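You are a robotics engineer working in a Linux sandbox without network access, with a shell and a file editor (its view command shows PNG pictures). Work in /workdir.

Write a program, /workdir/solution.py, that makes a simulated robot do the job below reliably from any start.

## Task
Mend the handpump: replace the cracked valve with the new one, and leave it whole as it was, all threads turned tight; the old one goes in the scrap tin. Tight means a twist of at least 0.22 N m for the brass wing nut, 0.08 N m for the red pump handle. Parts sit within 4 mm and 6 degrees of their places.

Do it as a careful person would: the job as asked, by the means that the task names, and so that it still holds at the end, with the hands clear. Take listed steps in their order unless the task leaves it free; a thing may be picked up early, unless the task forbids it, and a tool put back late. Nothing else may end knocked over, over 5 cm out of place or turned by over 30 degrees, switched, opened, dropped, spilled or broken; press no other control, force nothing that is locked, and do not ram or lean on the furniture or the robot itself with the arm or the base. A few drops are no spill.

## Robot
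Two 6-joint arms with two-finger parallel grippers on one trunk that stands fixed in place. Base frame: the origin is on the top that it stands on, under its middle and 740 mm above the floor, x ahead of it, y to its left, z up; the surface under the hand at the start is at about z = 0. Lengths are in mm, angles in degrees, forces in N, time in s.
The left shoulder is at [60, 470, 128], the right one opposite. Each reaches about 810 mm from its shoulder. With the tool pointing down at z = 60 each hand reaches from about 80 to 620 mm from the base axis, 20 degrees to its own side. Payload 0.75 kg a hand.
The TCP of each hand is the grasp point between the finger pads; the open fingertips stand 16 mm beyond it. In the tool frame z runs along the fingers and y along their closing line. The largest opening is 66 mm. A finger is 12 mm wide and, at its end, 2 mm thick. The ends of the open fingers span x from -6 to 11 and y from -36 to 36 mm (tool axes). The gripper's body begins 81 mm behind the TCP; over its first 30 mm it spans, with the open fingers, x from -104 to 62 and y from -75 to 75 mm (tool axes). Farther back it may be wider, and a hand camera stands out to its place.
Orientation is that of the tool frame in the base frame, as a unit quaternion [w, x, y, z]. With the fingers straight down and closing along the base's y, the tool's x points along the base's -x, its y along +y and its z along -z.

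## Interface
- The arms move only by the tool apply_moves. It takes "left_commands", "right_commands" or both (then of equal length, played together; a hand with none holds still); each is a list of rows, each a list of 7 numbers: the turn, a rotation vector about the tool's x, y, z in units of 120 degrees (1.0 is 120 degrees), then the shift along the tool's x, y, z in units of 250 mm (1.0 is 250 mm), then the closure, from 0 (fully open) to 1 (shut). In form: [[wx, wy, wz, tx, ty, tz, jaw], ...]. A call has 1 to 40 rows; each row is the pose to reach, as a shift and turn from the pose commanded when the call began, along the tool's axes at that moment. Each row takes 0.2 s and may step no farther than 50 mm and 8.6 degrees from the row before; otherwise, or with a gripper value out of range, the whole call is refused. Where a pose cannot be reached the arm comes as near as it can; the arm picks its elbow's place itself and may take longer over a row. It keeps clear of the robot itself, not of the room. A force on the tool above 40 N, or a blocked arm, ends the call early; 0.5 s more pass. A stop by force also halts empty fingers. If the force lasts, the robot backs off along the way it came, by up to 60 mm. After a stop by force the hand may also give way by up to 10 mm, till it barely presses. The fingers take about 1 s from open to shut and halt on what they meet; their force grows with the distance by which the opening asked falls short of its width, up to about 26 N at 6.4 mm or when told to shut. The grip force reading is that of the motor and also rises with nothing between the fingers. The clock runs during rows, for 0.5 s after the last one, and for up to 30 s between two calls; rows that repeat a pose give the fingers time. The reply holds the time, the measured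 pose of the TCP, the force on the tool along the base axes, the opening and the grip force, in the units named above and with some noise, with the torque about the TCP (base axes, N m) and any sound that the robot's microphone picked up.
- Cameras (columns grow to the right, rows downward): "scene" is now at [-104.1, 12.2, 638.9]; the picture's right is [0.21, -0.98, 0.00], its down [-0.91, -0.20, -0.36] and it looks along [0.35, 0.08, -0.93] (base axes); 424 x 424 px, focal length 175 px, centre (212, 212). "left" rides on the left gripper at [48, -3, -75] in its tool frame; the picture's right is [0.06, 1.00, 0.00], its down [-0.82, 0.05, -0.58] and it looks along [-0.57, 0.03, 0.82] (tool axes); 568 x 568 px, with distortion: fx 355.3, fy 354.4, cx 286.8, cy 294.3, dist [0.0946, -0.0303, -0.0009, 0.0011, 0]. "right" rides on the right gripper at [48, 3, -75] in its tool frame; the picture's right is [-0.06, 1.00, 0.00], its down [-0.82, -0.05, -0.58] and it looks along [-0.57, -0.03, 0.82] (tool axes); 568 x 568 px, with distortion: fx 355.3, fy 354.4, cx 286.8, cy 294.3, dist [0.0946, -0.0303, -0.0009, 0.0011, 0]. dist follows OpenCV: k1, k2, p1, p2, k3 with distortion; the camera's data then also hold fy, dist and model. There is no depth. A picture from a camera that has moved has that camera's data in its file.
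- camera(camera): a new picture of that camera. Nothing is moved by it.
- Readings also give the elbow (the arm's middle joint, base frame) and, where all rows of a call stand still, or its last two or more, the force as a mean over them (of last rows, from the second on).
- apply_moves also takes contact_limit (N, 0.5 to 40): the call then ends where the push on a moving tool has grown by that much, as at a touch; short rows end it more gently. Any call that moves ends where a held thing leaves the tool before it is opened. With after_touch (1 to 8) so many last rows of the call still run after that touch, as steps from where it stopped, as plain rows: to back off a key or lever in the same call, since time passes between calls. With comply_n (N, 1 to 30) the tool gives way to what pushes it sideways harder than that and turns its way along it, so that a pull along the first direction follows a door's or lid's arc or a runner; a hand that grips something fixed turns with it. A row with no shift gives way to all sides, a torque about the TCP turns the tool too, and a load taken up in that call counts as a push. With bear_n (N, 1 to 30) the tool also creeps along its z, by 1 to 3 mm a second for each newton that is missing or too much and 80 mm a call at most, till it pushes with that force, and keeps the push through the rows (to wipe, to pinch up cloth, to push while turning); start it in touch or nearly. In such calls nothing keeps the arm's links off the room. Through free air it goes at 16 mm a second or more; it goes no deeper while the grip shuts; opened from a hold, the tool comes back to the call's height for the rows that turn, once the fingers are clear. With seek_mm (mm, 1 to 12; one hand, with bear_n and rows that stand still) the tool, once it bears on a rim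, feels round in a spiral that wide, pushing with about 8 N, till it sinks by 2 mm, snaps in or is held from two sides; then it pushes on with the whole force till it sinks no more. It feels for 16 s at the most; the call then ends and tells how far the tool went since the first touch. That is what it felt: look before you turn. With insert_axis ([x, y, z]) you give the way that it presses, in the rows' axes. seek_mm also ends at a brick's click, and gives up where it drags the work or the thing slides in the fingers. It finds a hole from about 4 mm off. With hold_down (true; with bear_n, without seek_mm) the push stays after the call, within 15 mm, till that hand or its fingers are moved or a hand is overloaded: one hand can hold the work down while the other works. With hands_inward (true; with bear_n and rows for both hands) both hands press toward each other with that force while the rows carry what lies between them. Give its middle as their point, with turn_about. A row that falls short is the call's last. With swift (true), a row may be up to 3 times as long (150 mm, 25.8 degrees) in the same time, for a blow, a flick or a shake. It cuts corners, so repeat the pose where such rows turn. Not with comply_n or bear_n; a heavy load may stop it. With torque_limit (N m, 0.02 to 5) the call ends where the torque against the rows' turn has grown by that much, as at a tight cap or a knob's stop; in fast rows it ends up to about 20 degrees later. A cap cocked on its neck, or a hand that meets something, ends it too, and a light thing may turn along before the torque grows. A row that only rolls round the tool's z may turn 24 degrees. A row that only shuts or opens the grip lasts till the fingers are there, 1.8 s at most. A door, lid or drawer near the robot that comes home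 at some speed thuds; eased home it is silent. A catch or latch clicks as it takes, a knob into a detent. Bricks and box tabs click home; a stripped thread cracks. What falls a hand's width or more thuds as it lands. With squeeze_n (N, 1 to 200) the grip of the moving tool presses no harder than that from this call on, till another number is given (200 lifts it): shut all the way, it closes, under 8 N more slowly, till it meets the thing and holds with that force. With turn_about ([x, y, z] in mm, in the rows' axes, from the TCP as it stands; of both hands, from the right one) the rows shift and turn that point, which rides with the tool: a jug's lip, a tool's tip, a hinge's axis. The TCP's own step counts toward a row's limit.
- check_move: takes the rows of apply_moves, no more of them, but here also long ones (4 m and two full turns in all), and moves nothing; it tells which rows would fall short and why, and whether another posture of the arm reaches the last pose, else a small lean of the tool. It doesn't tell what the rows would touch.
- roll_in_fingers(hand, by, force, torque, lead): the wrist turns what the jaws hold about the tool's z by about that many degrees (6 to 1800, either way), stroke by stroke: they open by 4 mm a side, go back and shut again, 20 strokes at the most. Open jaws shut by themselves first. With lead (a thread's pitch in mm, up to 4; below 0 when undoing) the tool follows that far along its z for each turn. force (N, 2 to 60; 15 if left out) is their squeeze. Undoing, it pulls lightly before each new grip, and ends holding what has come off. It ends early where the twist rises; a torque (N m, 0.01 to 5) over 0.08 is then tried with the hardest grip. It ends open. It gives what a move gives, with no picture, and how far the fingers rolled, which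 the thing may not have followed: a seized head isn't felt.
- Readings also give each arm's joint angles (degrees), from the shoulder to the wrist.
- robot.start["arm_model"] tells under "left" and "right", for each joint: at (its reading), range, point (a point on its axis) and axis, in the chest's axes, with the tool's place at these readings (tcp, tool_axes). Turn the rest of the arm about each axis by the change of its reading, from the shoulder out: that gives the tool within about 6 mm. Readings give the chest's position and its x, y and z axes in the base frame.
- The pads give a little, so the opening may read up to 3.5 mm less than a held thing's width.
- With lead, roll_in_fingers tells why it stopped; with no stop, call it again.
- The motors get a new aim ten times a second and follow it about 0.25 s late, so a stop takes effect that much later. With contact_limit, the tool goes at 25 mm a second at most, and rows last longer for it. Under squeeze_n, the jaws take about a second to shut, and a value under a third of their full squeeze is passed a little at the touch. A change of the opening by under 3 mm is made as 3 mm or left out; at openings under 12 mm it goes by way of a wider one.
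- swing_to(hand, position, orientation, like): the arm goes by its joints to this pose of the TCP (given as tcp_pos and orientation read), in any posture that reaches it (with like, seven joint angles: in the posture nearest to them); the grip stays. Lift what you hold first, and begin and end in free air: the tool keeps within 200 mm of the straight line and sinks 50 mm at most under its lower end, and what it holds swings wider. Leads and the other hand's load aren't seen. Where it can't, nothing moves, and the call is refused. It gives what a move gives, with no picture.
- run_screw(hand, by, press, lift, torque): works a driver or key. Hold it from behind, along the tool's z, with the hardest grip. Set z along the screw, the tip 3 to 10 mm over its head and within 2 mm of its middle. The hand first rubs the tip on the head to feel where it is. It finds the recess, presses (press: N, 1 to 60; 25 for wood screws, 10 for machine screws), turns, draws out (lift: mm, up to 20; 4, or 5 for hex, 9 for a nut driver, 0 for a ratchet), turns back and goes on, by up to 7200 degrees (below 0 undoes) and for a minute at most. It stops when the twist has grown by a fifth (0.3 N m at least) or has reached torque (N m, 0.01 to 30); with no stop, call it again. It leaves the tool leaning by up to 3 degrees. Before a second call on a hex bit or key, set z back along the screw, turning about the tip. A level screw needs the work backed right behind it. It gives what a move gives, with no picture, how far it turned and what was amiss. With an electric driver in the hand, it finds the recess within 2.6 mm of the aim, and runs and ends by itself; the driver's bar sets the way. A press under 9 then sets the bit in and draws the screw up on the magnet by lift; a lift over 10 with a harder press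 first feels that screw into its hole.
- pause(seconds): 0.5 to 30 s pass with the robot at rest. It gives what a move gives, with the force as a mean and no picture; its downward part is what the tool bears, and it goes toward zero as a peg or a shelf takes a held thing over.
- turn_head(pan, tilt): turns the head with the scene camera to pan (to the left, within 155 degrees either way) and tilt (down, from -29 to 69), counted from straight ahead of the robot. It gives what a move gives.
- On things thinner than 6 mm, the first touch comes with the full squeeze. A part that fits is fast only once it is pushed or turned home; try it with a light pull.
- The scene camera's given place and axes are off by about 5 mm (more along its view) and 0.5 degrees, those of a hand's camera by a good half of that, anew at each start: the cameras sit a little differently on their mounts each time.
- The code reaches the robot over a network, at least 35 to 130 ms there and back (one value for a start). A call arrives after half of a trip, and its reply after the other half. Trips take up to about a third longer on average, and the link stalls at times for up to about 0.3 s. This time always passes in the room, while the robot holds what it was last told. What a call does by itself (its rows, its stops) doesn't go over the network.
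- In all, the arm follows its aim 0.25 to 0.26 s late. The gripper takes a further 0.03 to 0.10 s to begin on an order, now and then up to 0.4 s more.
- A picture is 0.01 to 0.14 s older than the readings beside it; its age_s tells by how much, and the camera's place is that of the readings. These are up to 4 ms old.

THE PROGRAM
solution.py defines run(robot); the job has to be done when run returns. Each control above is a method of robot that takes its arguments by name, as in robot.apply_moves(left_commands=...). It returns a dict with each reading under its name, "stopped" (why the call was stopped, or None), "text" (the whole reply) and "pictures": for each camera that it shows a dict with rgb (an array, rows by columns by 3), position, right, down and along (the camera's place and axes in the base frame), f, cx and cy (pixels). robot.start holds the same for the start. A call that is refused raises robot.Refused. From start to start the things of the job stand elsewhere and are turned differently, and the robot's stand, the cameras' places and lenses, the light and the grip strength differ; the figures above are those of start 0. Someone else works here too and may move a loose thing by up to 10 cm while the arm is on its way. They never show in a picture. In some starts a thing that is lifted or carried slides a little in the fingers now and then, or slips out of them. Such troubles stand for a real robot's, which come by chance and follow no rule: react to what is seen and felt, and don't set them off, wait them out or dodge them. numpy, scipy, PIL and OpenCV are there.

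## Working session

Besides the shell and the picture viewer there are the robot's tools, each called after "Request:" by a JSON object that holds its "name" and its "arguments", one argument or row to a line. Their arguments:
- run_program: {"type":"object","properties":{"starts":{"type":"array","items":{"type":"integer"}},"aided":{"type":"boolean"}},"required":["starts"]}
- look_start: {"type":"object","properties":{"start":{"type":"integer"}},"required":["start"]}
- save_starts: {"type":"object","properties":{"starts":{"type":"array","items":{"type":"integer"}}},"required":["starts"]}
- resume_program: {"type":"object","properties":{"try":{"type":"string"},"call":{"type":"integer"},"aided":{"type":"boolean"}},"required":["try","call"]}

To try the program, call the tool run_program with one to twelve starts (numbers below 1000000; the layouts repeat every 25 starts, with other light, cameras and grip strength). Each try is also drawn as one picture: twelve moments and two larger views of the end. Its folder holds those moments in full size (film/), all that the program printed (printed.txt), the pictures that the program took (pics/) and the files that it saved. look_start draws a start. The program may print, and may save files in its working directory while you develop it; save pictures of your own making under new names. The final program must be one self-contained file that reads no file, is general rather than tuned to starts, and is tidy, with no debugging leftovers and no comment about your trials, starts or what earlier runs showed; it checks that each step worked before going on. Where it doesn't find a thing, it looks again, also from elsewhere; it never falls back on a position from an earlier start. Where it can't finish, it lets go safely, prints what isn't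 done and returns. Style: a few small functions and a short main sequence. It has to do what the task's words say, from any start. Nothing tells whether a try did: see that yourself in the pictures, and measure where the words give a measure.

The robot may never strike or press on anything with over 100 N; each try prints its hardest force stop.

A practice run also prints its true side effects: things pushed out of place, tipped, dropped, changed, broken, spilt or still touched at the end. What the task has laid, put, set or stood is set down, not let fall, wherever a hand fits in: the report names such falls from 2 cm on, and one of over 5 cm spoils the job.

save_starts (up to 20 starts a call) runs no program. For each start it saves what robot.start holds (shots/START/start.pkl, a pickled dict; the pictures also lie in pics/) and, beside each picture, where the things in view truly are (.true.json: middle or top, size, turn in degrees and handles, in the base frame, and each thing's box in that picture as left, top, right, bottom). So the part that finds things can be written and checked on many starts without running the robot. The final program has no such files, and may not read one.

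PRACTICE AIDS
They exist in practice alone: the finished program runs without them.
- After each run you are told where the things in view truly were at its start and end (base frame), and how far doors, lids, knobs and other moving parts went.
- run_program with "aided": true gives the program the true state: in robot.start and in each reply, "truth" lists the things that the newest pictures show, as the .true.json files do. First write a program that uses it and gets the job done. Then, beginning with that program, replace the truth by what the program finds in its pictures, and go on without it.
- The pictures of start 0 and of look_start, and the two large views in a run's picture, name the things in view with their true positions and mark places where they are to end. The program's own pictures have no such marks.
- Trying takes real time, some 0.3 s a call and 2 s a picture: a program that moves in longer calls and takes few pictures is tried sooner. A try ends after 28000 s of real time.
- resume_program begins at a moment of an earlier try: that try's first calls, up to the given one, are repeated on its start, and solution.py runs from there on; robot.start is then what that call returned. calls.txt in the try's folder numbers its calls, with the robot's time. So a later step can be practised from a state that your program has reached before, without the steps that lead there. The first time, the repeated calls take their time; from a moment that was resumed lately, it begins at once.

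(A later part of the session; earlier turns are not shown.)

```bash
cd /workdir && ./lg 30 2 "see|TROUBLE|grip|take|pull|turned|STOP|spot|stud|tighten|line_up" 215 11 | grep -v "^17[0-4]\|^1[456]" | head -150
```

```text
1285.0 c1099 take left nut 22 p[-65. 228. 20.9] side -22 lean 48
1293.3 c1104 see left nut 0.77 [-0.07 -0.05 -0.15 1.58 0.56 -0.96] ([-68.7 230.1 -0.6] yaw -22.2 t0.1) T[nut [-67, 229, 12] yaw 159.0 t0 z [0.0, 23.0]]
1297.4 c1108 grip left nut 16.80 [-0.16 0.04 -0.02 -1.05 -1.06 -0.4 ] p[-63.4 229.3 20.6] side -22 lean 48 F[-0.5, -0.8, 0.7] M[-0.01, 0.0, -0.01] w16.8/32.6
1297.4 c1109 see left nut 0.79 [-0.03 -0.24 0.49 0.05 0.06 -0.09] ([-68.2 231.3 -0.6] yaw -21.7 t0.2) T[nut [-67, 230, 12] yaw 159.0 t0 z [0.0, 23.0]]
1309.2 c1114 see left nut 0.77 [-0.04 0.79 -0.2 -0.01 -0.18 0.06] ([11.1 71.2 168.8] yaw 47.6 t0.7) T[nut [11, 71, 180] yaw -132.0 t0 z [169.0, 192.0]]
1311.6 c1116 see left nut 0.81 [0.17 -0.55 1.86 -0.07 0.1 -0.12] ([0.6 59.8 162.4] yaw 94.1 t0.9) T[nut [1, 60, 174] yaw -87.0 t1 z [162.0, 186.0]]
1311.6 c1116 line_up [0.11 -0.94 1.75 -0.19 -0.57 2.89]
1315.8 c1122 see left nut 0.80 [-0.17 0.05 -0.13 0.07 0.03 0.08] ([0.1 59.5 159.6] yaw 92.4 t0.1) T[nut [0, 60, 171] yaw -88.0 t0 z [159.0, 182.0]]
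1315.8 c1122 line_up [-0.11 0.02 0.15 -0.51 -0.11 0.12]
1320.1 c1127 on stud ([-0.1 59.5 154.2] yaw 92.6 t0.5) T[nut [0, 60, 165] yaw -89.0 t0 z [154.0, 177.0]]
1326.6 c1129 pull 8 0.11 p[4.1 60.1 174.2] side 1 lean 49 F[-1.1, 0.2, -16.8] M[-0.17, 0.0, 0.03] w16.8/32.4 T[nut [0, 60, 165] yaw -178.0 t0 z [154.0, 177.0]]
1331.7 c1133 see left nut 0.79 [0.01 -0.01 -2.54 1.23 -0.58 0.89] ([-0.2 59.5 154.1] yaw 0.4 t0.0) T[nut [0, 60, 165] yaw -177.0 t0 z [154.0, 177.0]]
1335.1 c1136 grip left nut 38.80 [-0.11 -0.06 -0.32 -0.31 0.87 -1.07] p[-0.6 63.8 177.9] side 93 lean 48 F[-0.2, 6.6, 0.8] M[0.01, 0.23, 0.0] w38.8/33.0
1341.1 c1137 turned p[3.1 60.3 176.5] side 2 lean 49 F[-2.3, 5.7, -3.5] M[-0.06, 0.09, 0.08] w38.8/32.8
1345.0 c1140 see left nut 0.81 [-0.01 0.01 2.46 0.33 0.77 1.09] ([-0.3 59.7 153.9] yaw -88.5 t0.0) T[nut [0, 60, 165] yaw 92.0 t0 z [153.0, 176.0]]
1348.0 c1143 grip left nut 16.80 [-0.14 -0.31 0.62 -0.91 -0.05 -1.05] p[-0.4 65.6 176. ] side 89 lean 48 F[-0.2, 9.8, 2.4] M[0.17, 0.09, 0.02] w16.8/32.9
1353.0 c1144 turned p[5.3 60.3 174.5] side 2 lean 49 F[-2.4, 1.7, -4.7] M[-0.1, -0.06, 0.07] w16.8/33.0
1357.3 c1147 see left nut 0.74 [0.03 -0.04 -0.05 0.01 0.46 0.84] ([-0.6 59.5 153.3] yaw -175.6 t0.0) T[nut [0, 60, 165] yaw 5.0 t0 z [153.0, 176.0]]
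1361.0 c1150 grip left nut 38.80 [-0.11 0.08 -0.08 -0.83 1.05 0.1 ] p[-0.5 62.5 177. ] side 94 lean 48 F[-0.4, 4.3, -0.1] M[0.07, -0.04, 0.03] w38.8/32.7
1366.4 c1151 turned p[1.9 60.2 175.8] side 2 lean 48 F[-2.2, 3.8, -3.7] M[-0.1, -0.09, 0.09] w38.8/33.1
1370.5 c1154 see left nut 0.80 [0.03 0. 0.13 -0.31 -0.18 1.04] ([-0.6 59.8 153.2] yaw 92.2 t0.0) T[nut [0, 60, 164] yaw -87.0 t0 z [153.0, 176.0]]
1373.9 c1157 grip left nut 16.80 [-0.05 -0.37 -0.15 -0.96 -0.75 -0.58] p[-0.5 64.3 174.7] side 92 lean 48 F[0.0, 1.3, -0.4] M[0.02, 0.0, 0.07] w16.8/32.9
1379.1 c1158 turned p[4. 60.4 173.4] side 2 lean 49 F[-1.6, 2.4, -1.8] M[-0.12, -0.07, 0.07] w16.8/33.0
1383.6 c1161 see left nut 0.82 [-0.06 0.07 0.44 0.51 -0.3 0.94] ([-0.2 59.9 152.9] yaw 2.3 t0.1) T[nut [0, 60, 164] yaw -177.0 t0 z [153.0, 176.0]]
1387.9 c1166 grip left nut 38.80 [0.29 -0.08 -0.1 -0.97 -0.99 -0.46] p[-0.5 63.6 177. ] side 92 lean 48 F[-1.1, 1.9, 5.4] M[0.09, 0.07, -0.03] w38.8/33.3
1394.7 c1167 turned p[3.4 60.4 175.6] side 2 lean 49 F[-2.6, 2.3, -4.5] M[-0.13, -0.07, 0.08] w38.8/32.8
1398.9 c1170 see left nut 0.79 [-0.01 0.06 1.73 0.42 -0.04 1.26] ([-0.5 60. 152.8] yaw -86.1 t0.1) T[nut [0, 60, 164] yaw 93.0 t0 z [152.0, 175.0]]
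1751.9 c1365 grip left nut 38.80 [0.27 0.07 0.16 -0.29 -0.87 -0.46] p[-0.7 63.9 168.9] side 95 lean 48 F[0.2, 3.6, 0.2] M[0.03, -0.02, 0.04] w38.2/32.6
1753.8 c1366 STOP  3 (left hand): the torque grew by the amount asked p[-0.2 63.6 168.8] side 86 lean 48 F[0.2, 6.1, 2.7] M[0.03, 0.21, -0.15] w38.2/32.7 T[nut [0, 60, 156] yaw 8.0 t0 z [145.0, 168.0]]
1754.6 c1367 tighten 0.00 -0.03 p[-0.3 63.6 168.8] side 86 lean 48 F[-1.2, 14.2, 3.5] M[0.17, 0.07, -0.13] w38.2/33.0 T[nut [0, 60, 156] yaw 8.0 t0 z [145.0, 168.0]]
1755.4 c1368 tighten -2.00 -1.69 p[-0.4 62.7 168.5] side 84 lean 48 F[-2.2, 5.7, 0.7] M[0.07, -0.03, -0.13] w37.2/32.8 T[nut [0, 60, 156] yaw 10.0 t0 z [145.0, 168.0]]
1756.2 c1369 tighten -4.00 -3.38 p[-0.3 61.9 168.7] side 82 lean 48 F[-0.3, 2.2, -0.9] M[0.01, -0.06, -0.03] w36.8/33.1 T[nut [0, 60, 156] yaw 10.0 t0 z [145.0, 168.0]]
1756.9 c1370 tighten -6.00 -5.49 p[-0.4 61.2 168.7] side 80 lean 48 F[-2.6, 0.1, -2.7] M[0.01, -0.1, 0.02] w36.4/32.7 T[nut [0, 60, 156] yaw 10.0 t0 z [145.0, 168.0]]
1757.7 c1371 tighten -8.00 -7.48 p[-0.5 61. 168.8] side 78 lean 49 F[-1.7, -2.4, -2.7] M[-0.05, 0.0, -0.03] w35.8/33.1 T[nut [0, 60, 156] yaw 10.0 t0 z [145.0, 168.0]]
1758.4 c1372 tighten -10.00 -9.94 p[-0.5 60.7 168.7] side 76 lean 48 F[-3.3, -2.3, -3.9] M[-0.01, -0.09, -0.1] w35.2/32.6 T[nut [0, 60, 156] yaw 11.0 t0 z [145.0, 168.0]]
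1759.2 c1373 tighten -12.00 -11.69 p[-0.5 60.9 168.8] side 74 lean 48 F[-1.7, -1.9, -2.9] M[-0.01, -0.07, -0.16] w34.4/33.8 T[nut [0, 60, 156] yaw 11.0 t0 z [145.0, 168.0]]
1759.9 c1374 TROUBLE the left nut slipped from the left hand p[-0.6 61.6 169. ] side 72 lean 48 F[-10.0, 3.1, -2.4] M[-0.17, 0.48, -0.51] w30.4/8.3
1766.5 c1380 see left nut 0.79 [0.07 -0.05 54.41 0.21 -0.43 -2.02] ([-1.9 58.1 143.4] yaw -133.3 t0.1) T[nut [0, 60, 157] yaw 47.0 t0 z [145.0, 168.0]]
1768.0 c1382 see left nut 0.80 [0.04 -0.01 -0.47 0.21 -0.24 1.65] ([-0.3 60. 145.1] yaw -133.8 t0.0) T[nut [0, 60, 157] yaw 47.0 t0 z [145.0, 168.0]]
1772.0 c1386 grip left nut 16.80 [-0.2 -0.07 -0.31 -0.47 1.07 -0.48] p[3.2 63.6 165.4] side 47 lean 48 F[0.7, 2.4, 3.8] M[0.07, -0.02, -0.06] w16.8/33.0
1777.4 c1387 turned p[6. 60.2 164.9] side 2 lean 48 F[-3.1, 1.7, -2.0] M[-0.04, -0.01, 0.1] w16.4/32.2
1781.9 c1390 see left nut 0.80 [0.03 0.05 11.82 1.48 0.1 0.67] ([-0.2 60. 145.3] yaw -166.8 t0.1) T[nut [0, 60, 156] yaw 14.0 t0 z [145.0, 168.0]]
1783.0 c1392 see left nut 0.81 [0.01 0.01 -1. 0.55 0.19 -0.04] ([-0.5 59.7 145.2] yaw -167.8 t0.0) T[nut [0, 60, 156] yaw 14.0 t0 z [145.0, 168.0]]
1786.5 c1395 grip left nut 38.80 [-0.15 -0.24 0.17 -0.3 0.96 -1.06] p[-0.8 63.9 168.5] side 95 lean 48 F[0.2, 4.1, 5.7] M[0.06, 0.13, -0.05] w38.4/32.8
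1787.8 c1396 STOP  3 (left hand): the torque grew by the amount asked p[-0.3 63.7 168.8] side 89 lean 48 F[0.1, 6.2, 3.3] M[0.03, 0.19, -0.24] w38.4/32.7 T[nut [0, 60, 156] yaw 8.0 t0 z [145.0, 168.0]]
1788.5 c1397 tighten 0.00 -0.51 p[-0.4 63.6 168.7] side 88 lean 48 F[-0.7, 10.5, 2.0] M[0.12, 0.21, 0.11] w38.4/32.9 T[nut [0, 60, 156] yaw 8.0 t0 z [145.0, 168.0]]
1789.3 c1398 tighten -2.00 -2.17 p[-0.1 63.5 168.6] side 87 lean 48 F[-1.0, 6.8, 1.4] M[0.04, -0.12, 0.22] w38.4/32.9 T[nut [0, 60, 156] yaw 7.0 t0 z [145.0, 168.0]]
1790.0 c1399 tighten -4.00 -4.12 p[0.1 63.3 168.6] side 84 lean 48 F[-2.0, 5.6, 1.6] M[0.08, -0.11, 0.24] w38.4/32.6 T[nut [0, 60, 156] yaw 6.0 t0 z [145.0, 168.0]]
1790.8 c1400 tighten -6.00 -5.93 p[0.3 63.1 168.5] side 82 lean 49 F[-1.3, 4.8, -1.4] M[0.06, -0.07, 0.25] w38.2/32.7 T[nut [0, 60, 156] yaw 5.0 t0 z [145.0, 168.0]]
1791.5 c1401 tighten -8.00 -8.45 p[-0.1 62.3 168.4] side 80 lean 48 F[-0.7, -0.3, -0.6] M[-0.03, 0.08, -0.18] w37.6/29.8 T[nut [0, 60, 156] yaw 4.0 t0 z [145.0, 168.0]]
1792.3 c1402 tighten -10.00 -10.06 p[-0.3 62.1 168.5] side 79 lean 48 F[-0.1, -1.3, -1.9] M[-0.04, -0.11, 0.08] w37.2/29.9 T[nut [0, 60, 156] yaw 4.0 t0 z [145.0, 168.0]]
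1793.1 c1403 tighten -12.00 -12.09 p[-0.3 62.2 168.4] side 77 lean 48 F[-0.4, -3.3, -2.1] M[-0.04, -0.09, 0.11] w37.0/27.7 T[nut [0, 60, 156] yaw 4.0 t0 z [145.0, 168.0]]
1793.8 c1404 tighten -14.00 -14.71 p[-0.4 61.9 168.4] side 74 lean 48 F[-1.1, -1.5, -1.7] M[-0.01, -0.13, 0.02] w36.4/26.9 T[nut [0, 60, 156] yaw 4.0 t0 z [145.0, 168.0]]
1795.1 c1405 tighten -16.00 -16.45 p[-0.3 62.3 168.3] side 72 lean 48 F[-1.1, -0.1, -2.0] M[0.02, -0.09, -0.06] w36.0/31.3 T[nut [0, 60, 156] yaw 4.0 t0 z [145.0, 168.0]]
1796.0 c1406 tighten -18.00 -18.42 p[-0.2 62.4 168.3] side 70 lean 48 F[-0.9, -2.0, -2.3] M[-0.05, -0.15, -0.11] w35.6/29.4 T[nut [0, 60, 156] yaw 4.0 t0 z [145.0, 168.0]]
1796.8 c1407 tighten -20.00 -20.61 p[-0.4 61.8 168.1] side 68 lean 49 F[-0.3, -3.0, -2.7] M[-0.04, -0.12, -0.11] w34.8/27.7 T[nut [0, 60, 156] yaw 5.0 t0 z [145.0, 168.0]]
1798.0 c1408 TROUBLE the left nut slipped from the left hand p[-0.2 62. 168.1] side 66 lean 48 F[-0.3, 0.3, -3.1] M[-0.05, -0.03, -0.16] w32.8/28.3
1804.2 c1414 see left nut 0.87 [0.09 -0.03 23.44 0.16 -0.59 -0.97] ([-1.5 58.8 143.8] yaw -173.7 t0.1) T[nut [0, 60, 156] yaw 8.0 t0 z [145.0, 168.0]]
1806.3 c1416 see left nut 0.81 [0.03 -0. -1.8 0.26 0.31 1.19] ([-0.2 59.7 145. ] yaw -175.5 t0.0) T[nut [0, 60, 156] yaw 8.0 t0 z [145.0, 168.0]]
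1811.3 c1422 grip left nut 38.80 [0. 0.13 -0.24 0.85 -0.24 1.07] p[-0.7 63.9 166.6] side 95 lean 48 F[3.2, -3.4, -0.6] M[0.06, -0.07, -0.1] w38.8/33.0
1812.6 c1423 STOP  3 (left hand): the torque grew by the amount asked p[-0.4 63.7 166.6] side 89 lean 48 F[0.2, 5.8, 2.6] M[0.0, 0.13, -0.27] w38.8/33.4 T[nut [0, 60, 156] yaw 1.0 t0 z [145.0, 168.0]]
1813.3 c1424 tighten 0.00 0.15 p[-0.4 63.7 166.5] side 89 lean 47 F[2.8, -3.3, -4.4] M[-0.1, 0.14, -0.02] w38.8/33.3 T[nut [0, 60, 156] yaw 2.0 t0 z [145.0, 168.0]]
1814.1 c1425 tighten -2.00 -1.44 p[-0.3 63.7 166.4] side 87 lean 48 F[-0.5, -0.2, -2.2] M[-0.09, -0.23, 0.22] w38.8/33.4 T[nut [0, 60, 156] yaw 0.0 t0 z [145.0, 168.0]]
1814.8 c1426 tighten -4.00 -3.43 p[-0.1 63.8 166.5] side 85 lean 48 F[0.9, -3.9, -3.6] M[-0.02, -0.22, 0.25] w38.8/33.3 T[nut [0, 60, 156] yaw -2.0 t0 z [145.0, 168.0]]
1815.6 c1427 tighten -6.00 -5.32 p[0.3 63.7 166.6] side 83 lean 48 F[-0.1, -2.8, -3.7] M[0.02, -0.26, 0.25] w38.8/32.7 T[nut [0, 60, 156] yaw -4.0 t0 z [145.0, 168.0]]
1816.3 c1428 tighten -8.00 -7.52 p[0.5 63.6 166.6] side 81 lean 48 F[-0.8, -2.7, -5.0] M[0.01, -0.14, 0.24] w38.8/33.3 T[nut [0, 60, 156] yaw -6.0 t0 z [145.0, 168.0]]
1817.1 c1429 tighten -10.00 -9.61 p[0.3 63.6 166.5] side 79 lean 48 F[-0.5, -3.1, -4.2] M[-0.02, -0.18, 0.18] w38.8/33.4 T[nut [0, 60, 156] yaw -8.0 t0 z [145.0, 168.0]]
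1818.1 c1430 tighten -12.00 -11.43 p[0.4 63.5 166.5] side 77 lean 48 F[0.7, -4.9, -5.8] M[0.04, 0.11, 0.21] w38.8/32.9 T[nut [0, 60, 156] yaw -10.0 t0 z [145.0, 168.0]]
1818.8 c1431 tighten -14.00 -13.41 p[0.5 63.5 166.5] side 75 lean 48 F[-1.2, -2.5, -3.4] M[-0.01, -0.21, 0.25] w38.8/32.7 T[nut [0, 60, 156] yaw -12.0 t0 z [145.0, 168.0]]
1819.8 c1432 tighten -16.00 -15.65 p[0.9 63.6 166.4] side 73 lean 48 F[-1.8, -4.9, -4.5] M[-0.03, -0.24, 0.24] w38.8/32.7 T[nut [0, 60, 156] yaw -14.0 t0 z [145.0, 168.0]]
1820.6 c1433 tighten -18.00 -17.44 p[1.1 63.6 166.4] side 71 lean 48 F[-0.1, -5.1, -5.1] M[0.11, -0.01, 0.24] w38.8/33.3 T[nut [0, 60, 156] yaw -16.0 t0 z [145.0, 168.0]]
1821.3 c1434 tighten -20.00 -19.49 p[1.2 63.6 166.4] side 69 lean 48 F[-0.5, -5.7, -4.8] M[0.03, -0.01, 0.32] w38.8/33.5 T[nut [0, 60, 156] yaw -18.0 t0 z [145.0, 168.0]]
1822.1 c1435 tighten -22.00 -21.30 p[1.5 63.7 166.4] side 67 lean 48 F[-0.5, -6.8, -4.8] M[-0.03, -0.09, 0.31] w38.8/32.8 T[nut [0, 60, 156] yaw -20.0 t0 z [145.0, 168.0]]
1822.8 c1436 tighten -24.00 -23.35 p[1.7 63.8 166.4] side 65 lean 48 F[-0.3, -9.0, -5.8] M[-0.03, -0.04, 0.32] w38.8/33.0 T[nut [0, 60, 156] yaw -21.0 t0 z [145.0, 168.0]]
1823.6 c1437 tighten -26.00 -24.92 p[1.9 63.9 166.3] side 63 lean 48 F[-1.5, -8.6, -6.9] M[0.06, -0.04, 0.4] w38.8/32.9 T[nut [0, 60, 156] yaw -22.0 t0 z [145.0, 168.0]]
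1824.3 c1438 tighten -28.00 -26.92 p[2. 64. 166.4] side 61 lean 48 F[-0.5, -7.8, -5.6] M[0.0, -0.09, 0.42] w38.8/32.9 T[nut [0, 60, 156] yaw -24.0 t0 z [145.0, 168.0]]
1825.1 c1439 tighten -30.00 -28.92 p[2.1 64. 166.5] side 59 lean 48 F[-0.3, -5.0, -6.0] M[-0.07, -0.08, 0.5] w38.8/32.2 T[nut [0, 60, 156] yaw -25.0 t0 z [145.0, 168.0]]
1827.9 c1443 see left nut 0.82 [-0.01 0.09 6.58 -0.11 0.51 -0.29] ([-0.2 60.1 144.6] yaw 155.7 t0.1) T[nut [0, 60, 156] yaw -25.0 t0 z [145.0, 168.0]]
1832.7 c1447 take right nut 22 p[302.4 -251.1 23.1] side -91 lean 48
1840.5 c1452 see right nut 0.77 [0.09 0.16 -0.58 -0.25 0.03 -0.71] ([302.2 -247.1 -0.7] yaw -1.3 t0.2) T[nut [302, -246, 12] yaw 179.0 t0 z [0.0, 23.0]]
1844.5 c1456 grip right nut 38.80 [0.46 0.23 0.01 0.9 -0.03 -1.02] p[300.8 -252. 21.4] side -91 lean 48 F[-0.7, -1.0, 3.5] M[0.01, -0.01, 0.04] w38.8/32.5
1844.5 c1457 see right nut 0.85 [-0.01 -0.62 175.3 0.34 0.28 0.23] ([301.3 -246.8 -0.5] yaw 174.0 t0.4) T[nut [302, -246, 12] yaw 179.0 t0 z [0.0, 23.0]]
1857.3 c1462 see right nut 0.82 [0.19 0.68 5.47 0.14 0.24 -0.08] ([11.6 -69.4 167.7] yaw 49.8 t0.9) T[nut [12, -69, 180] yaw -131.0 t1 z [168.0, 192.0]]
1859.1 c1464 see right nut 0.83 [-0.16 0.34 -1.06 -0.06 -0.19 0.05] ([-0.7 -60.7 163.9] yaw 88.3 t0.6) T[nut [-1, -61, 176] yaw -91.0 t0 z [164.0, 187.0]]
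1859.1 c1464 line_up [-0.2 0.57 -1.17 -0.73 0.72 4.39]
1862.3 c1469 see right nut 0.81 [0.05 0.17 0.05 -0.03 -0.06 0.04] ([-0.1 -60. 159.5] yaw 89.6 t0.3) T[nut [0, -61, 172] yaw -90.0 t0 z [160.0, 183.0]]
1862.3 c1469 line_up [0.14 0.32 0.2 -0. 0.1 -0.05]
1867.1 c1475 on stud ([0.3 -59.1 153.4] yaw 89.0 t0.6) T[nut [0, -60, 166] yaw -91.0 t0 z [154.0, 177.0]]
1873.0 c1477 pull 8 0.54 p[-0.9 -66. 175.8] side -87 lean 48 F[-0.8, 17.3, -12.7] M[0.07, 0.01, -0.03] w38.8/32.4 T[nut [0, -60, 165] yaw -175.0 t0 z [154.0, 177.0]]
1878.1 c1481 see right nut 0.78 [-0.05 -0.01 -0.42 0.43 0.93 -0.83] ([-0. -59.6 152.9] yaw 4.0 t0.1) T[nut [0, -60, 165] yaw -175.0 t0 z [154.0, 177.0]]
1881.6 c1484 grip right nut 16.80 [0.02 0.22 -0.1 0.03 -0.07 -0.68] p[6.1 -59.4 172.8] side 4 lean 48 F[2.0, 6.5, 0.1] M[-0.03, 0.08, 0.04] w16.8/33.3
1886.6 c1485 turned p[0. -66.1 173.3] side -80 lean 48 F[-0.1, 2.0, 1.1] M[0.04, 0.16, 0.11] w16.8/32.9
1890.9 c1488 see right nut 0.82 [-0.13 -0.03 1.71 -0.57 0.68 -1.23] ([-0.4 -59.4 152.1] yaw -78.8 t0.1) T[nut [0, -60, 165] yaw 101.0 t0 z [153.0, 176.0]]
1895.0 c1492 grip right nut 38.80 [0. 0.07 -0.17 -0.28 -0.3 -0.31] p[3.3 -59.7 174.9] side 7 lean 48 F[-1.2, 0.2, 0.1] M[-0.01, 0.07, -0.02] w38.8/32.3
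1904.0 c1493 turned p[-0.5 -63.8 175.2] side -80 lean 48 F[0.2, -1.3, 0.7] M[-0.03, -0.05, 0.12] w38.8/32.8
1908.1 c1496 see right nut 0.74 [-0.02 0. -0.79 -0.48 -1.23 -0.41] ([-0.9 -59.4 152. ] yaw -166.5 t0.0) T[nut [0, -60, 165] yaw 14.0 t0 z [153.0, 176.0]]
1912.4 c1500 grip right nut 16.80 [0.14 0.06 -0.13 -1.31 -0.23 -0.1 ] p[5.4 -59.3 173.3] side 6 lean 48 F[0.8, 5.3, 0.7] M[-0.05, 0.07, 0.01] w16.6/32.8
1918.4 c1501 STOP  16 (right hand): the torque grew by the amount asked; the commanded pose is now the measured on p[2.6 -63.9 173.5] side -50 lean 48 F[-0.1, 1.2, -0.2] M[0.0, -0.07, -0.17] w15.8/32.9 T[nut [0, -60
1919.2 c1502 tighten 0.00 0.15 p[2.6 -63.8 173.6] side -50 lean 48 F[2.2, -0.1, -1.2] M[-0.19, -0.14, 0.07] w15.8/32.9 T[nut [0, -60, 165] yaw -27.0 t0 z [153.0, 176.0]]
1919.9 c1503 tighten -2.00 -1.21 p[2.4 -63.9 173.7] side -51 lean 49 F[2.0, 0.4, -2.5] M[0.0, -0.12, 0.15] w15.8/32.7 T[nut [0, -60, 165] yaw -28.0 t0 z [153.0, 176.0]]
1920.7 c1504 tighten -4.00 -3.40 p[2.3 -64. 173.6] side -53 lean 48 F[1.9, 2.8, -2.6] M[-0.13, 0.03, 0.19] w15.8/33.1 T[nut [0, -60, 165] yaw -30.0 t0 z [153.0, 176.0]]
1921.4 c1505 tighten -6.00 -5.46 p[2. -63.8 173.5] side -55 lean 48 F[1.8, 2.4, -1.8] M[-0.12, 0.05, 0.13] w15.8/32.8 T[nut [0, -60, 165] yaw -32.0 t0 z [153.0, 176.0]]
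1922.2 c1506 tighten -8.00 -7.48 p[1.9 -63.9 173.5] side -58 lean 48 F[0.7, -1.3, -3.2] M[-0.1, 0.02, 0.13] w15.8/33.2 T[nut [0, -60, 165] yaw -34.0 t0 z [153.0, 176.0]]
1922.9 c1507 tighten -10.00 -9.55 p[1.7 -64.5 173.6] side -60 lean 49 F[1.2, 1.8, -1.5] M[-0.16, 0.04, 0.16] w15.8/32.7 T[nut [0, -60, 165] yaw -36.0 t0 z [153.0, 176.0]]
1923.7 c1508 tighten -12.00 -11.50 p[1.6 -64.5 173.6] side -61 lean 49 F[1.8, 0.2, -1.5] M[-0.02, -0.12, 0.1] w15.8/33.1 T[nut [0, -60, 165] yaw -38.0 t0 z [153.0, 176.0]]
1924.5 c1509 tighten -14.00 -13.57 p[1.5 -64.4 173.5] side -63 lean 49 F[0.8, -0.6, -2.3] M[-0.13, -0.05, 0.04] w15.8/33.2 T[nut [0, -60, 165] yaw -40.0 t0 z [153.0, 176.0]]
1925.2 c1510 tighten -16.00 -15.26 p[1.4 -64.5 173.5] side -65 lean 49 F[1.5, -1.7, -0.9] M[-0.15, -0.07, 0.1] w15.8/33.0 T[nut [0, -60, 165] yaw -42.0 t0 z [153.0, 176.0]]
1926.0 c1511 tighten -18.00 -17.42 p[1.2 -64.5 173.5] side -67 lean 49 F[1.6, -0.4, -1.7] M[-0.17, 0.03, 0.09] w15.8/33.6 T[nut [0, -60, 165] yaw -44.0 t0 z [153.0, 176.0]]
1926.7 c1512 tighten -20.00 -19.45 p[0.9 -64.5 173.5] side -69 lean 49 F[0.5, -2.4, -1.8] M[-0.16, -0.04, 0.12] w15.8/32.8 T[nut [0, -60, 165] yaw -46.0 t0 z [153.0, 176.0]]
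1927.5 c1513 tighten -22.00 -21.35 p[0.7 -64.6 173.5] side -71 lean 49 F[-0.5, -2.1, -0.5] M[-0.2, -0.03, 0.11] w15.8/33.1 T[nut [0, -60, 165] yaw -48.0 t0 z [153.0, 176.0]]
1928.2 c1514 tighten -24.00 -23.38 p[0.3 -64.7 173.5] side -73 lean 49 F[1.7, -2.3, -1.2] M[-0.12, -0.02, 0.18] w15.8/33.0 T[nut [0, -60, 164] yaw -50.0 t0 z [153.0, 176.0]]
1929.0 c1515 tighten -26.00 -25.52 p[0.1 -64.7 173.4] side -75 lean 49 F[0.5, 1.3, -2.0] M[-0.15, 0.02, 0.13] w15.8/32.9 T[nut [0, -60, 164] yaw -52.0 t0 z [153.0, 176.0]]
1929.7 c1516 tighten -28.00 -27.44 p[-0.1 -64.8 173.4] side -77 lean 49 F[0.7, -1.5, -1.2] M[-0.19, -0.09, 0.07] w15.8/33.3 T[nut [0, -60, 164] yaw -54.0 t0 z [153.0, 176.0]]
1930.5 c1517 tighten -30.00 -29.38 p[-0.1 -64.9 173.3] side -79 lean 49 F[0.9, -1.6, -2.1] M[-0.13, -0.06, 0.18] w15.8/32.8 T[nut [0, -60, 164] yaw -56.0 t0 z [153.0, 176.0]]
1931.2 c1518 tighten -32.00 -31.27 p[-0.4 -65. 173.3] side -81 lean 49 F[1.0, -0.5, -2.3] M[0.0, -0.06, 0.14] w15.8/33.2 T[nut [0, -60, 164] yaw -58.0 t0 z [153.0, 176.0]]
1932.0 c1519 tighten -34.00 -33.55 p[-0.6 -65. 173.3] side -83 lean 49 F[0.5, -0.6, -2.5] M[-0.03, -0.02, 0.11] w15.8/33.0 T[nut [0, -60, 164] yaw -60.0 t0 z [153.0, 176.0]]
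1932.8 c1520 tighten -36.00 -35.44 p[-0.7 -65.1 173.3] side -85 lean 48 F[-0.6, -0.6, -1.8] M[-0.05, -0.03, 0.09] w15.8/33.3 T[nut [0, -60, 164] yaw -62.0 t0 z [153.0, 176.0]]
1932.8 c1520 turned p[-0.7 -65.1 173.3] side -85 lean 48 F[-0.6, -0.6, -1.8] M[-0.05, -0.03, 0.09] w15.8/33.3
1937.5 c1523 see right nut 0.83 [0.1 0.01 17.13 -0.2 -0.79 -0.09] ([-0.4 -59.5 152. ] yaw 118.8 t0.1) T[nut [0, -60, 164] yaw -62.0 t0 z [153.0, 176.0]]
1940.3 c1525 see right nut 0.84 [-0.1 -0.01 0.48 0.3 0.22 0.69] ([-0.3 -59.8 152.6] yaw 119.3 t0.1) T[nut [0, -60, 164] yaw -62.0 t0 z [153.0, 176.0]]
1945.1 c1530 grip right nut 16.80 [0.41 0.05 -0.05 -0.18 -0.05 0.66] p[2. -65.1 171.9] side -61 lean 48 F[0.3, -1.5, 2.7] M[0.05, -0.13, 0.1] w16.8/33.3
1947.0 c1531 turned p[-0.3 -65.5 171.6] side -80 lean 48 F[1.2, 0.4, -0.6] M[0.0, 0.09, 0.15] w16.8/33.3
1951.3 c1534 see right nut 0.78 [0.09 0.06 -0.03 0.58 -0.62 -0.78] ([-0.7 -59.5 151.5] yaw 100.8 t0.1) T[nut [0, -60, 164] yaw -79.0 t0 z [153.0, 176.0]]
1955.5 c1538 grip right nut 38.80 [-0.07 -0.1 0.22 0.79 0.4 -0.01] p[3.5 -59.5 174.2] side 7 lean 48 F[1.9, 7.7, 0.1] M[-0.1, 0.05, 0.06] w38.8/32.6
1964.0 c1539 turned p[-0.5 -64. 174.3] side -81 lean 49 F[1.9, 20.3, 0.4] M[0.12, 0.07, 0.1] w38.8/32.8
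1968.2 c1542 see right nut 0.82 [0.03 -0.02 0.75 0.34 0.56 -0.5 ] ([-0.6 -59.4 151.2] yaw 14.9 t0.0) T[nut [0, -60, 164] yaw -165.0 t0 z [153.0, 176.0]]
1971.9 c1546 grip right nut 16.80 [0.2 0.19 0.33 0.95 0.59 0.22] p[5.7 -58.9 169.6] side 7 lean 48 F[1.6, 0.3, 3.1] M[-0.12, 0.0, 0.05] w16.6/32.9
1977.3 c1547 turned p[0.2 -67.9 170.5] side -81 lean 48 F[1.8, 9.1, 0.3] M[0.14, 0.01, 0.0] w15.6/32.9
1981.6 c1550 see right nut 0.78 [-0.11 -0.11 13.12 -1.88 1.01 -1.14] ([-0.3 -59.8 151. ] yaw -58.7 t0.2) T[nut [0, -60, 164] yaw 124.0 t0 z [152.0, 175.0]]
1984.6 c1552 see right nut 0.85 [0.04 -0.02 2.45 -0.19 -0.09 1.33] ([-0.2 -59.9 152.3] yaw -56.3 t0.0) T[nut [0, -60, 164] yaw 124.0 t0 z [152.0, 175.0]]
1988.5 c1556 grip right nut 16.80 [0.32 -0.23 0.09 -1.46 -0. 0.2 ] p[1.3 -63.3 173.9] side -59 lean 48 F[-0.4, -4.9, 0.6] M[-0.13, 0.1, 0.0] w16.8/33.4
1990.6 c1557 turned p[-0.5 -63.3 173.7] side -80 lean 48 F[0.6, 0.7, 0.1] M[-0.11, 0.11, 0.04] w15.8/32.9
1994.9 c1560 see right nut 0.85 [-0.08 0.14 16.74 0.23 0.6 -0.85] ([-0.5 -59.8 151.2] yaw -60.3 t0.2) T[nut [0, -60, 164] yaw 123.0 t0 z [152.0, 175.0]]
1997.6 c1562 see right nut 0.84 [-0. -0.05 2.08 -0.23 0.23 0.96] ([0.1 -59.7 152.2] yaw -58.3 t0.1) T[nut [0, -60, 164] yaw 123.0 t0 z [152.0, 175.0]]
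2000.4 c1565 grip right nut 16.80 [-0.18 0.14 -0.25 1.03 -0.32 -0.68] p[2.5 -65.7 172.1] side -60 lean 48 F[-0.7, -7.6, 0.1] M[-0.04, -0.01, 0.06] w16.8/33.3
2002.4 c1566 turned p[-0.1 -66.1 172.2] side -80 lean 48 F[1.0, 0.5, 0.3] M[-0.05, 0.12, 0.08] w15.8/33.2
2006.7 c1569 see right nut 0.80 [-0.09 0.12 18.11 -0.35 0.73 -1.35] ([-0.6 -59.5 151. ] yaw -59.8 t0.2) T[nut [0, -60, 164] yaw 121.0 t0 z [152.0, 175.0]]
2009.6 c1571 see right nut 0.77 [-0.09 -0.04 1.67 -0.23 -0.2 1.47] ([-0.3 -59.9 152.4] yaw -58.1 t0.1) T[nut [0, -60, 164] yaw 121.0 t0 z [152.0, 175.0]]
2013.1 c1574 grip right nut 16.80 [0.28 0.01 0.1 -0.96 0.17 -0.88] p[1.8 -64.3 173.8] side -60 lean 48 F[0.0, -3.4, -0.3] M[0.09, -0.03, 0.02] w16.8/33.1
2015.6 c1575 turned p[-0.5 -64.1 174. ] side -79 lean 48 F[0.6, 1.8, -0.3] M[-0.02, 0.02, -0.02] w16.0/33.1
2019.9 c1578 see right nut 0.86 [-0.09 -0.02 16.68 0.19 0.63 -1.45] ([-0.7 -59.5 151.2] yaw -61.1 t0.1) T[nut [0, -60, 164] yaw 119.0 t0 z [152.0, 175.0]]
2022.6 c1580 see right nut 0.80 [-0.01 -0.04 1.67 -0.22 0.02 0.98] ([-0.1 -59.8 152.2] yaw -59.4 t0.0) T[nut [0, -60, 164] yaw 119.0 t0 z [152.0, 175.0]]
2026.0 c1583 grip right nut 16.80 [0.16 -0.22 -0.03 -0.96 0.87 -1.12] p[1.5 -64.2 174.1] side -61 lean 48 F[-1.7, -1.5, -0.1] M[-0.03, -0.07, 0.02] w16.8/33.2
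2027.9 c1584 turned p[-0.5 -63.2 174. ] side -79 lean 49 F[0.6, 2.7, -0.2] M[-0.04, 0.05, 0.03] w16.0/32.1
2032.2 c1587 see right nut 0.77 [-0.11 0.09 14.17 0.66 0.37 -1.18] ([-0.8 -59.3 150.9] yaw -63.6 t0.1) T[nut [0, -60, 164] yaw 118.0 t0 z [152.0, 175.0]]
2035.2 c1589 see right nut 0.82 [-0.01 0. 0.24 -0.15 -0.3 1.32] ([-0.3 -60. 152.2] yaw -63.3 t0.0) T[nut [0, -60, 164] yaw 118.0 t0 z [152.0, 175.0]]
2038.2 c1592 grip right nut 16.80 [0.09 -0.09 -0.03 -1.12 0.79 -0.66] p[1.7 -64.9 173.4] side -64 lean 48 F[0.0, 1.3, 0.5] M[0.13, -0.03, 0.11] w16.8/32.9
2040.1 c1593 turned p[-0.2 -65.6 173.3] side -79 lean 48 F[0.6, 2.4, -0.2] M[-0.04, 0.05, 0.06] w16.0/33.4
2044.4 c1596 see right nut 0.76 [-0.12 0.05 15.34 -0.49 0.41 -1.07] ([-1. -59.9 151.1] yaw -63.8 t0.1) T[nut [0, -60, 164] yaw 118.0 t0 z [152.0, 175.0]]
2047.4 c1598 see right nut 0.80 [-0.01 -0.01 1.52 -0.37 -0.14 1.1 ] ([-0.3 -59.7 152.2] yaw -62.3 t0.0) T[nut [0, -60, 164] yaw 119.0 t0 z [152.0, 175.0]]
```

```bash
cd /workdir && ./lg 30 2 "see left|turned|STOP|TROUBLE" 215 11 12 | sed -E 's/see left nut ([0-9.]+) \[[^]]*\]/\1/' | awk '/turned/{printf "%s %s %s\n", $(NF-3)" "$(NF-2), $(NF-1), $NF; next} {printf "%s | ", $0}' | cut -c1-230 | sed -n '1,50p'; grep -h "tighten" runs/024_start3/log.txt | tail -12 | cut -c1-220
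```

```text
1293.3 c1104 0.77 ([-68.7 230.1 -0.6] yaw -22.2 t0.1) T[nut [-67, 229, 12] yaw 159.0 t0 z [0.0, 23.0]] | 1297.4 c1109 0.79 ([-68.2 231.3 -0.6] yaw -21.7 t0.2) T[nut [-67, 230, 12] yaw 159.0 t0 z [0.0, 23.0]] | 1309.2 c1114 0.77 ([
1345.0 c1140 0.81 ([-0.3 59.7 153.9] yaw -88.5 t0.0) T[nut [0, 60, 165] yaw 92.0 t0 z [153.0, 176.0]] | M[-0.1, -0.06, 0.07] w16.8/33.0
1357.3 c1147 0.74 ([-0.6 59.5 153.3] yaw -175.6 t0.0) T[nut [0, 60, 165] yaw 5.0 t0 z [153.0, 176.0]] | M[-0.1, -0.09, 0.09] w38.8/33.1
1370.5 c1154 0.80 ([-0.6 59.8 153.2] yaw 92.2 t0.0) T[nut [0, 60, 164] yaw -87.0 t0 z [153.0, 176.0]] | M[-0.12, -0.07, 0.07] w16.8/33.0
1383.6 c1161 0.82 ([-0.2 59.9 152.9] yaw 2.3 t0.1) T[nut [0, 60, 164] yaw -177.0 t0 z [153.0, 176.0]] | M[-0.13, -0.07, 0.08] w38.8/32.8
1398.9 c1170 0.79 ([-0.5 60. 152.8] yaw -86.1 t0.1) T[nut [0, 60, 164] yaw 93.0 t0 z [152.0, 175.0]] | M[0.13, -0.04, 0.08] w16.8/32.6
1412.5 c1177 0.77 ([-0.4 60.2 152.8] yaw -176.5 t0.0) T[nut [0, 60, 163] yaw 4.0 t0 z [152.0, 175.0]] | M[-0.15, -0.05, 0.05] w38.8/33.1
1425.4 c1184 0.81 ([-0.6 59.7 152.3] yaw 93.1 t0.1) T[nut [0, 60, 163] yaw -89.0 t0 z [152.0, 175.0]] | M[-0.17, -0.02, 0.07] w16.8/32.8
1437.9 c1191 0.79 ([-0.5 60. 151.8] yaw 3.3 t0.0) T[nut [0, 60, 163] yaw -177.0 t0 z [151.0, 174.0]] | M[-0.21, -0.04, 0.08] w38.8/33.2
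1452.5 c1198 0.84 ([-0.3 59.8 151.8] yaw -89.3 t0.0) T[nut [0, 60, 163] yaw 91.0 t0 z [151.0, 174.0]] | M[-0.04, -0.06, 0.12] w16.8/32.8
1466.7 c1205 0.79 ([-0.4 59.6 151.2] yaw -178.4 t0.1) T[nut [0, 60, 162] yaw 2.0 t0 z [151.0, 174.0]] | M[0.07, 0.06, 0.07] w38.8/32.8
1482.5 c1212 0.77 ([-0.5 59.7 150.8] yaw 93.5 t0.1) T[nut [0, 60, 162] yaw -87.0 t0 z [150.0, 173.0]] | M[-0.03, -0.07, 0.09] w16.8/33.4
1495.7 c1219 0.81 ([-0.4 59.9 150.7] yaw 2.6 t0.1) T[nut [0, 60, 162] yaw -177.0 t0 z [150.0, 173.0]] | M[-0.09, -0.07, 0.08] w38.8/33.0
1510.9 c1228 0.79 ([-0.3 59.9 150.2] yaw -87.4 t0.0) T[nut [0, 60, 161] yaw 92.0 t0 z [150.0, 173.0]] | M[0.1, -0.06, 0.08] w16.8/33.2
1523.9 c1235 0.78 ([-0.3 60.1 150. ] yaw -176.8 t0.1) T[nut [0, 60, 161] yaw 4.0 t0 z [150.0, 173.0]] | M[-0.08, -0.1, 0.07] w38.8/32.7
1538.0 c1243 0.80 ([-0.4 59.8 149.7] yaw 92.1 t0.1) T[nut [0, 60, 161] yaw -88.0 t0 z [149.0, 172.0]] | M[-0.12, -0.09, 0.07] w16.8/33.1
1552.7 c1250 0.80 ([-0.3 59.7 149.2] yaw 1.7 t0.0) T[nut [0, 60, 161] yaw -176.0 t0 z [149.0, 172.0]] | M[0.18, 0.07, 0.07] w38.8/33.1
1566.0 c1258 0.82 ([-0.4 59.7 149.1] yaw -85.4 t0.1) T[nut [0, 60, 160] yaw 93.0 t0 z [149.0, 172.0]] | M[-0.03, 0.07, 0.08] w16.8/33.3
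1579.3 c1266 0.82 ([-0.5 60. 148.8] yaw -175.3 t0.0) T[nut [0, 60, 160] yaw 4.0 t0 z [148.0, 171.0]] | M[-0.22, -0.09, 0.08] w38.8/32.7
1593.8 c1276 0.77 ([-0.6 59.8 148.4] yaw 91.2 t0.0) T[nut [0, 60, 160] yaw -89.0 t0 z [148.0, 171.0]] | M[-0.09, 0.0, 0.07] w16.8/32.9
1607.2 c1284 0.79 ([-0.4 59.5 148. ] yaw 0.5 t0.1) T[nut [0, 60, 159] yaw -178.0 t0 z [148.0, 171.0]] | M[-0.12, 0.11, 0.11] w38.8/33.2
1620.7 c1291 0.87 ([-0.9 59.8 147.7] yaw -88.4 t0.1) T[nut [0, 60, 159] yaw 93.0 t0 z [148.0, 171.0]] | M[-0.1, 0.02, 0.11] w16.8/33.0
1636.0 c1299 0.77 ([-0.2 59.6 147.5] yaw -176.7 t0.0) T[nut [0, 60, 159] yaw 6.0 t0 z [147.0, 170.0]] | M[0.06, -0.02, 0.09] w38.8/33.2
1649.5 c1306 0.79 ([-0.7 59.4 147.3] yaw 94.3 t0.0) T[nut [0, 60, 158] yaw -85.0 t0 z [147.0, 170.0]] | M[0.18, 0.0, 0.11] w16.8/32.8
1662.3 c1313 0.84 ([0. 59.9 146.9] yaw 3.4 t0.1) T[nut [0, 60, 158] yaw -175.0 t0 z [147.0, 170.0]] | M[-0.11, -0.06, 0.09] w38.8/33.1
1675.7 c1321 0.77 ([-0.6 60. 146.6] yaw -86.3 t0.1) T[nut [0, 60, 158] yaw 95.0 t0 z [146.0, 169.0]] | M[0.11, 0.09, 0.11] w16.8/32.6
1689.4 c1329 0.72 ([-0.4 59.5 146.3] yaw -176.2 t0.1) T[nut [0, 60, 158] yaw 5.0 t0 z [146.0, 169.0]] | M[0.05, 0.06, 0.1] w38.8/33.0
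1706.9 c1338 0.78 ([-0.8 59.6 146. ] yaw 93.5 t0.0) T[nut [0, 60, 157] yaw -86.0 t0 z [146.0, 169.0]] | M[-0.01, -0.02, 0.09] w16.8/33.1
1720.9 c1345 0.78 ([0. 59.6 145.8] yaw 2.8 t0.0) T[nut [0, 60, 157] yaw -175.0 t0 z [145.0, 168.0]] | M[-0.13, 0.06, 0.08] w38.8/33.3
1733.5 c1352 0.75 ([-0.4 59.6 145.3] yaw -86.1 t0.0) T[nut [0, 60, 157] yaw 94.0 t0 z [145.0, 168.0]] | M[-0.07, -0.03, 0.05] w16.0/33.0
1746.6 c1359 0.74 ([-0.5 59.7 145.2] yaw -164.8 t0.0) T[nut [0, 60, 156] yaw 17.0 t0 z [145.0, 168.0]] | 1748.0 c1361 0.81 ([-0.3 59.6 145.3] yaw -164.5 t0.0) T[nut [0, 60, 156] yaw 17.0 t0 z [145.0, 168.0]] | 1753.8 c1366 STOP  3
1781.9 c1390 0.80 ([-0.2 60. 145.3] yaw -166.8 t0.1) T[nut [0, 60, 156] yaw 14.0 t0 z [145.0, 168.0]] | 1783.0 c1392 0.81 ([-0.5 59.7 145.2] yaw -167.8 t0.0) T[nut [0, 60, 156] yaw 14.0 t0 z [145.0, 168.0]] | 1787.8 c1396 STOP  3 
 664.8 c485 tighten -4.00 -3.65 p[  0.8  66.  168.5] side 89 lean 48 F[-1.3, -0.9, -2.2] M[-0.08, 0.06, 0.16] w16.8/33.1 TRUE[nut [0, 60, 158] yaw -84.0 tilt 0 z [147.0, 170.0]]
 665.8 c486 tighten -8.00 -7.86 p[  1.1  65.5 168.2] side 85 lean 48 F[-0.5, 3.7, 0.2] M[0.0, 0.0, 0.12] w16.6/32.7 TRUE[nut [0, 60, 158] yaw -84.0 tilt 0 z [147.0, 170.0]]
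 666.7 c487 tighten -12.00 -12.21 p[  1.4  65.  168.4] side 80 lean 48 F[-1.0, 4.0, -0.9] M[0.08, 0.23, -0.01] w16.1/33.3 TRUE[nut [0, 60, 158] yaw -84.0 tilt 0 z [147.0, 170.0]]
 667.7 c488 tighten -16.00 -15.68 p[  1.8  65.1 168.5] side 77 lean 49 F[-0.5, -1.0, -2.0] M[0.01, 0.0, 0.11] w15.9/33.0 TRUE[nut [0, 60, 158] yaw -84.0 tilt 0 z [147.0, 170.0]]
 668.7 c489 tighten -20.00 -19.80 p[  2.   65.9 168.2] side 73 lean 49 F[-1.5, -0.4, -1.3] M[0.04, -0.04, 0.28] w15.9/33.0 TRUE[nut [0, 60, 158] yaw -84.0 tilt 0 z [147.0, 170.0]]
 669.6 c490 tighten -24.00 -23.43 p[  2.2  65.  168.5] side 69 lean 49 F[-2.7, 4.0, 0.1] M[0.06, -0.19, 0.66] w16.1/33.0 TRUE[nut [0, 60, 158] yaw -84.0 tilt 0 z [147.0, 170.0]]
```

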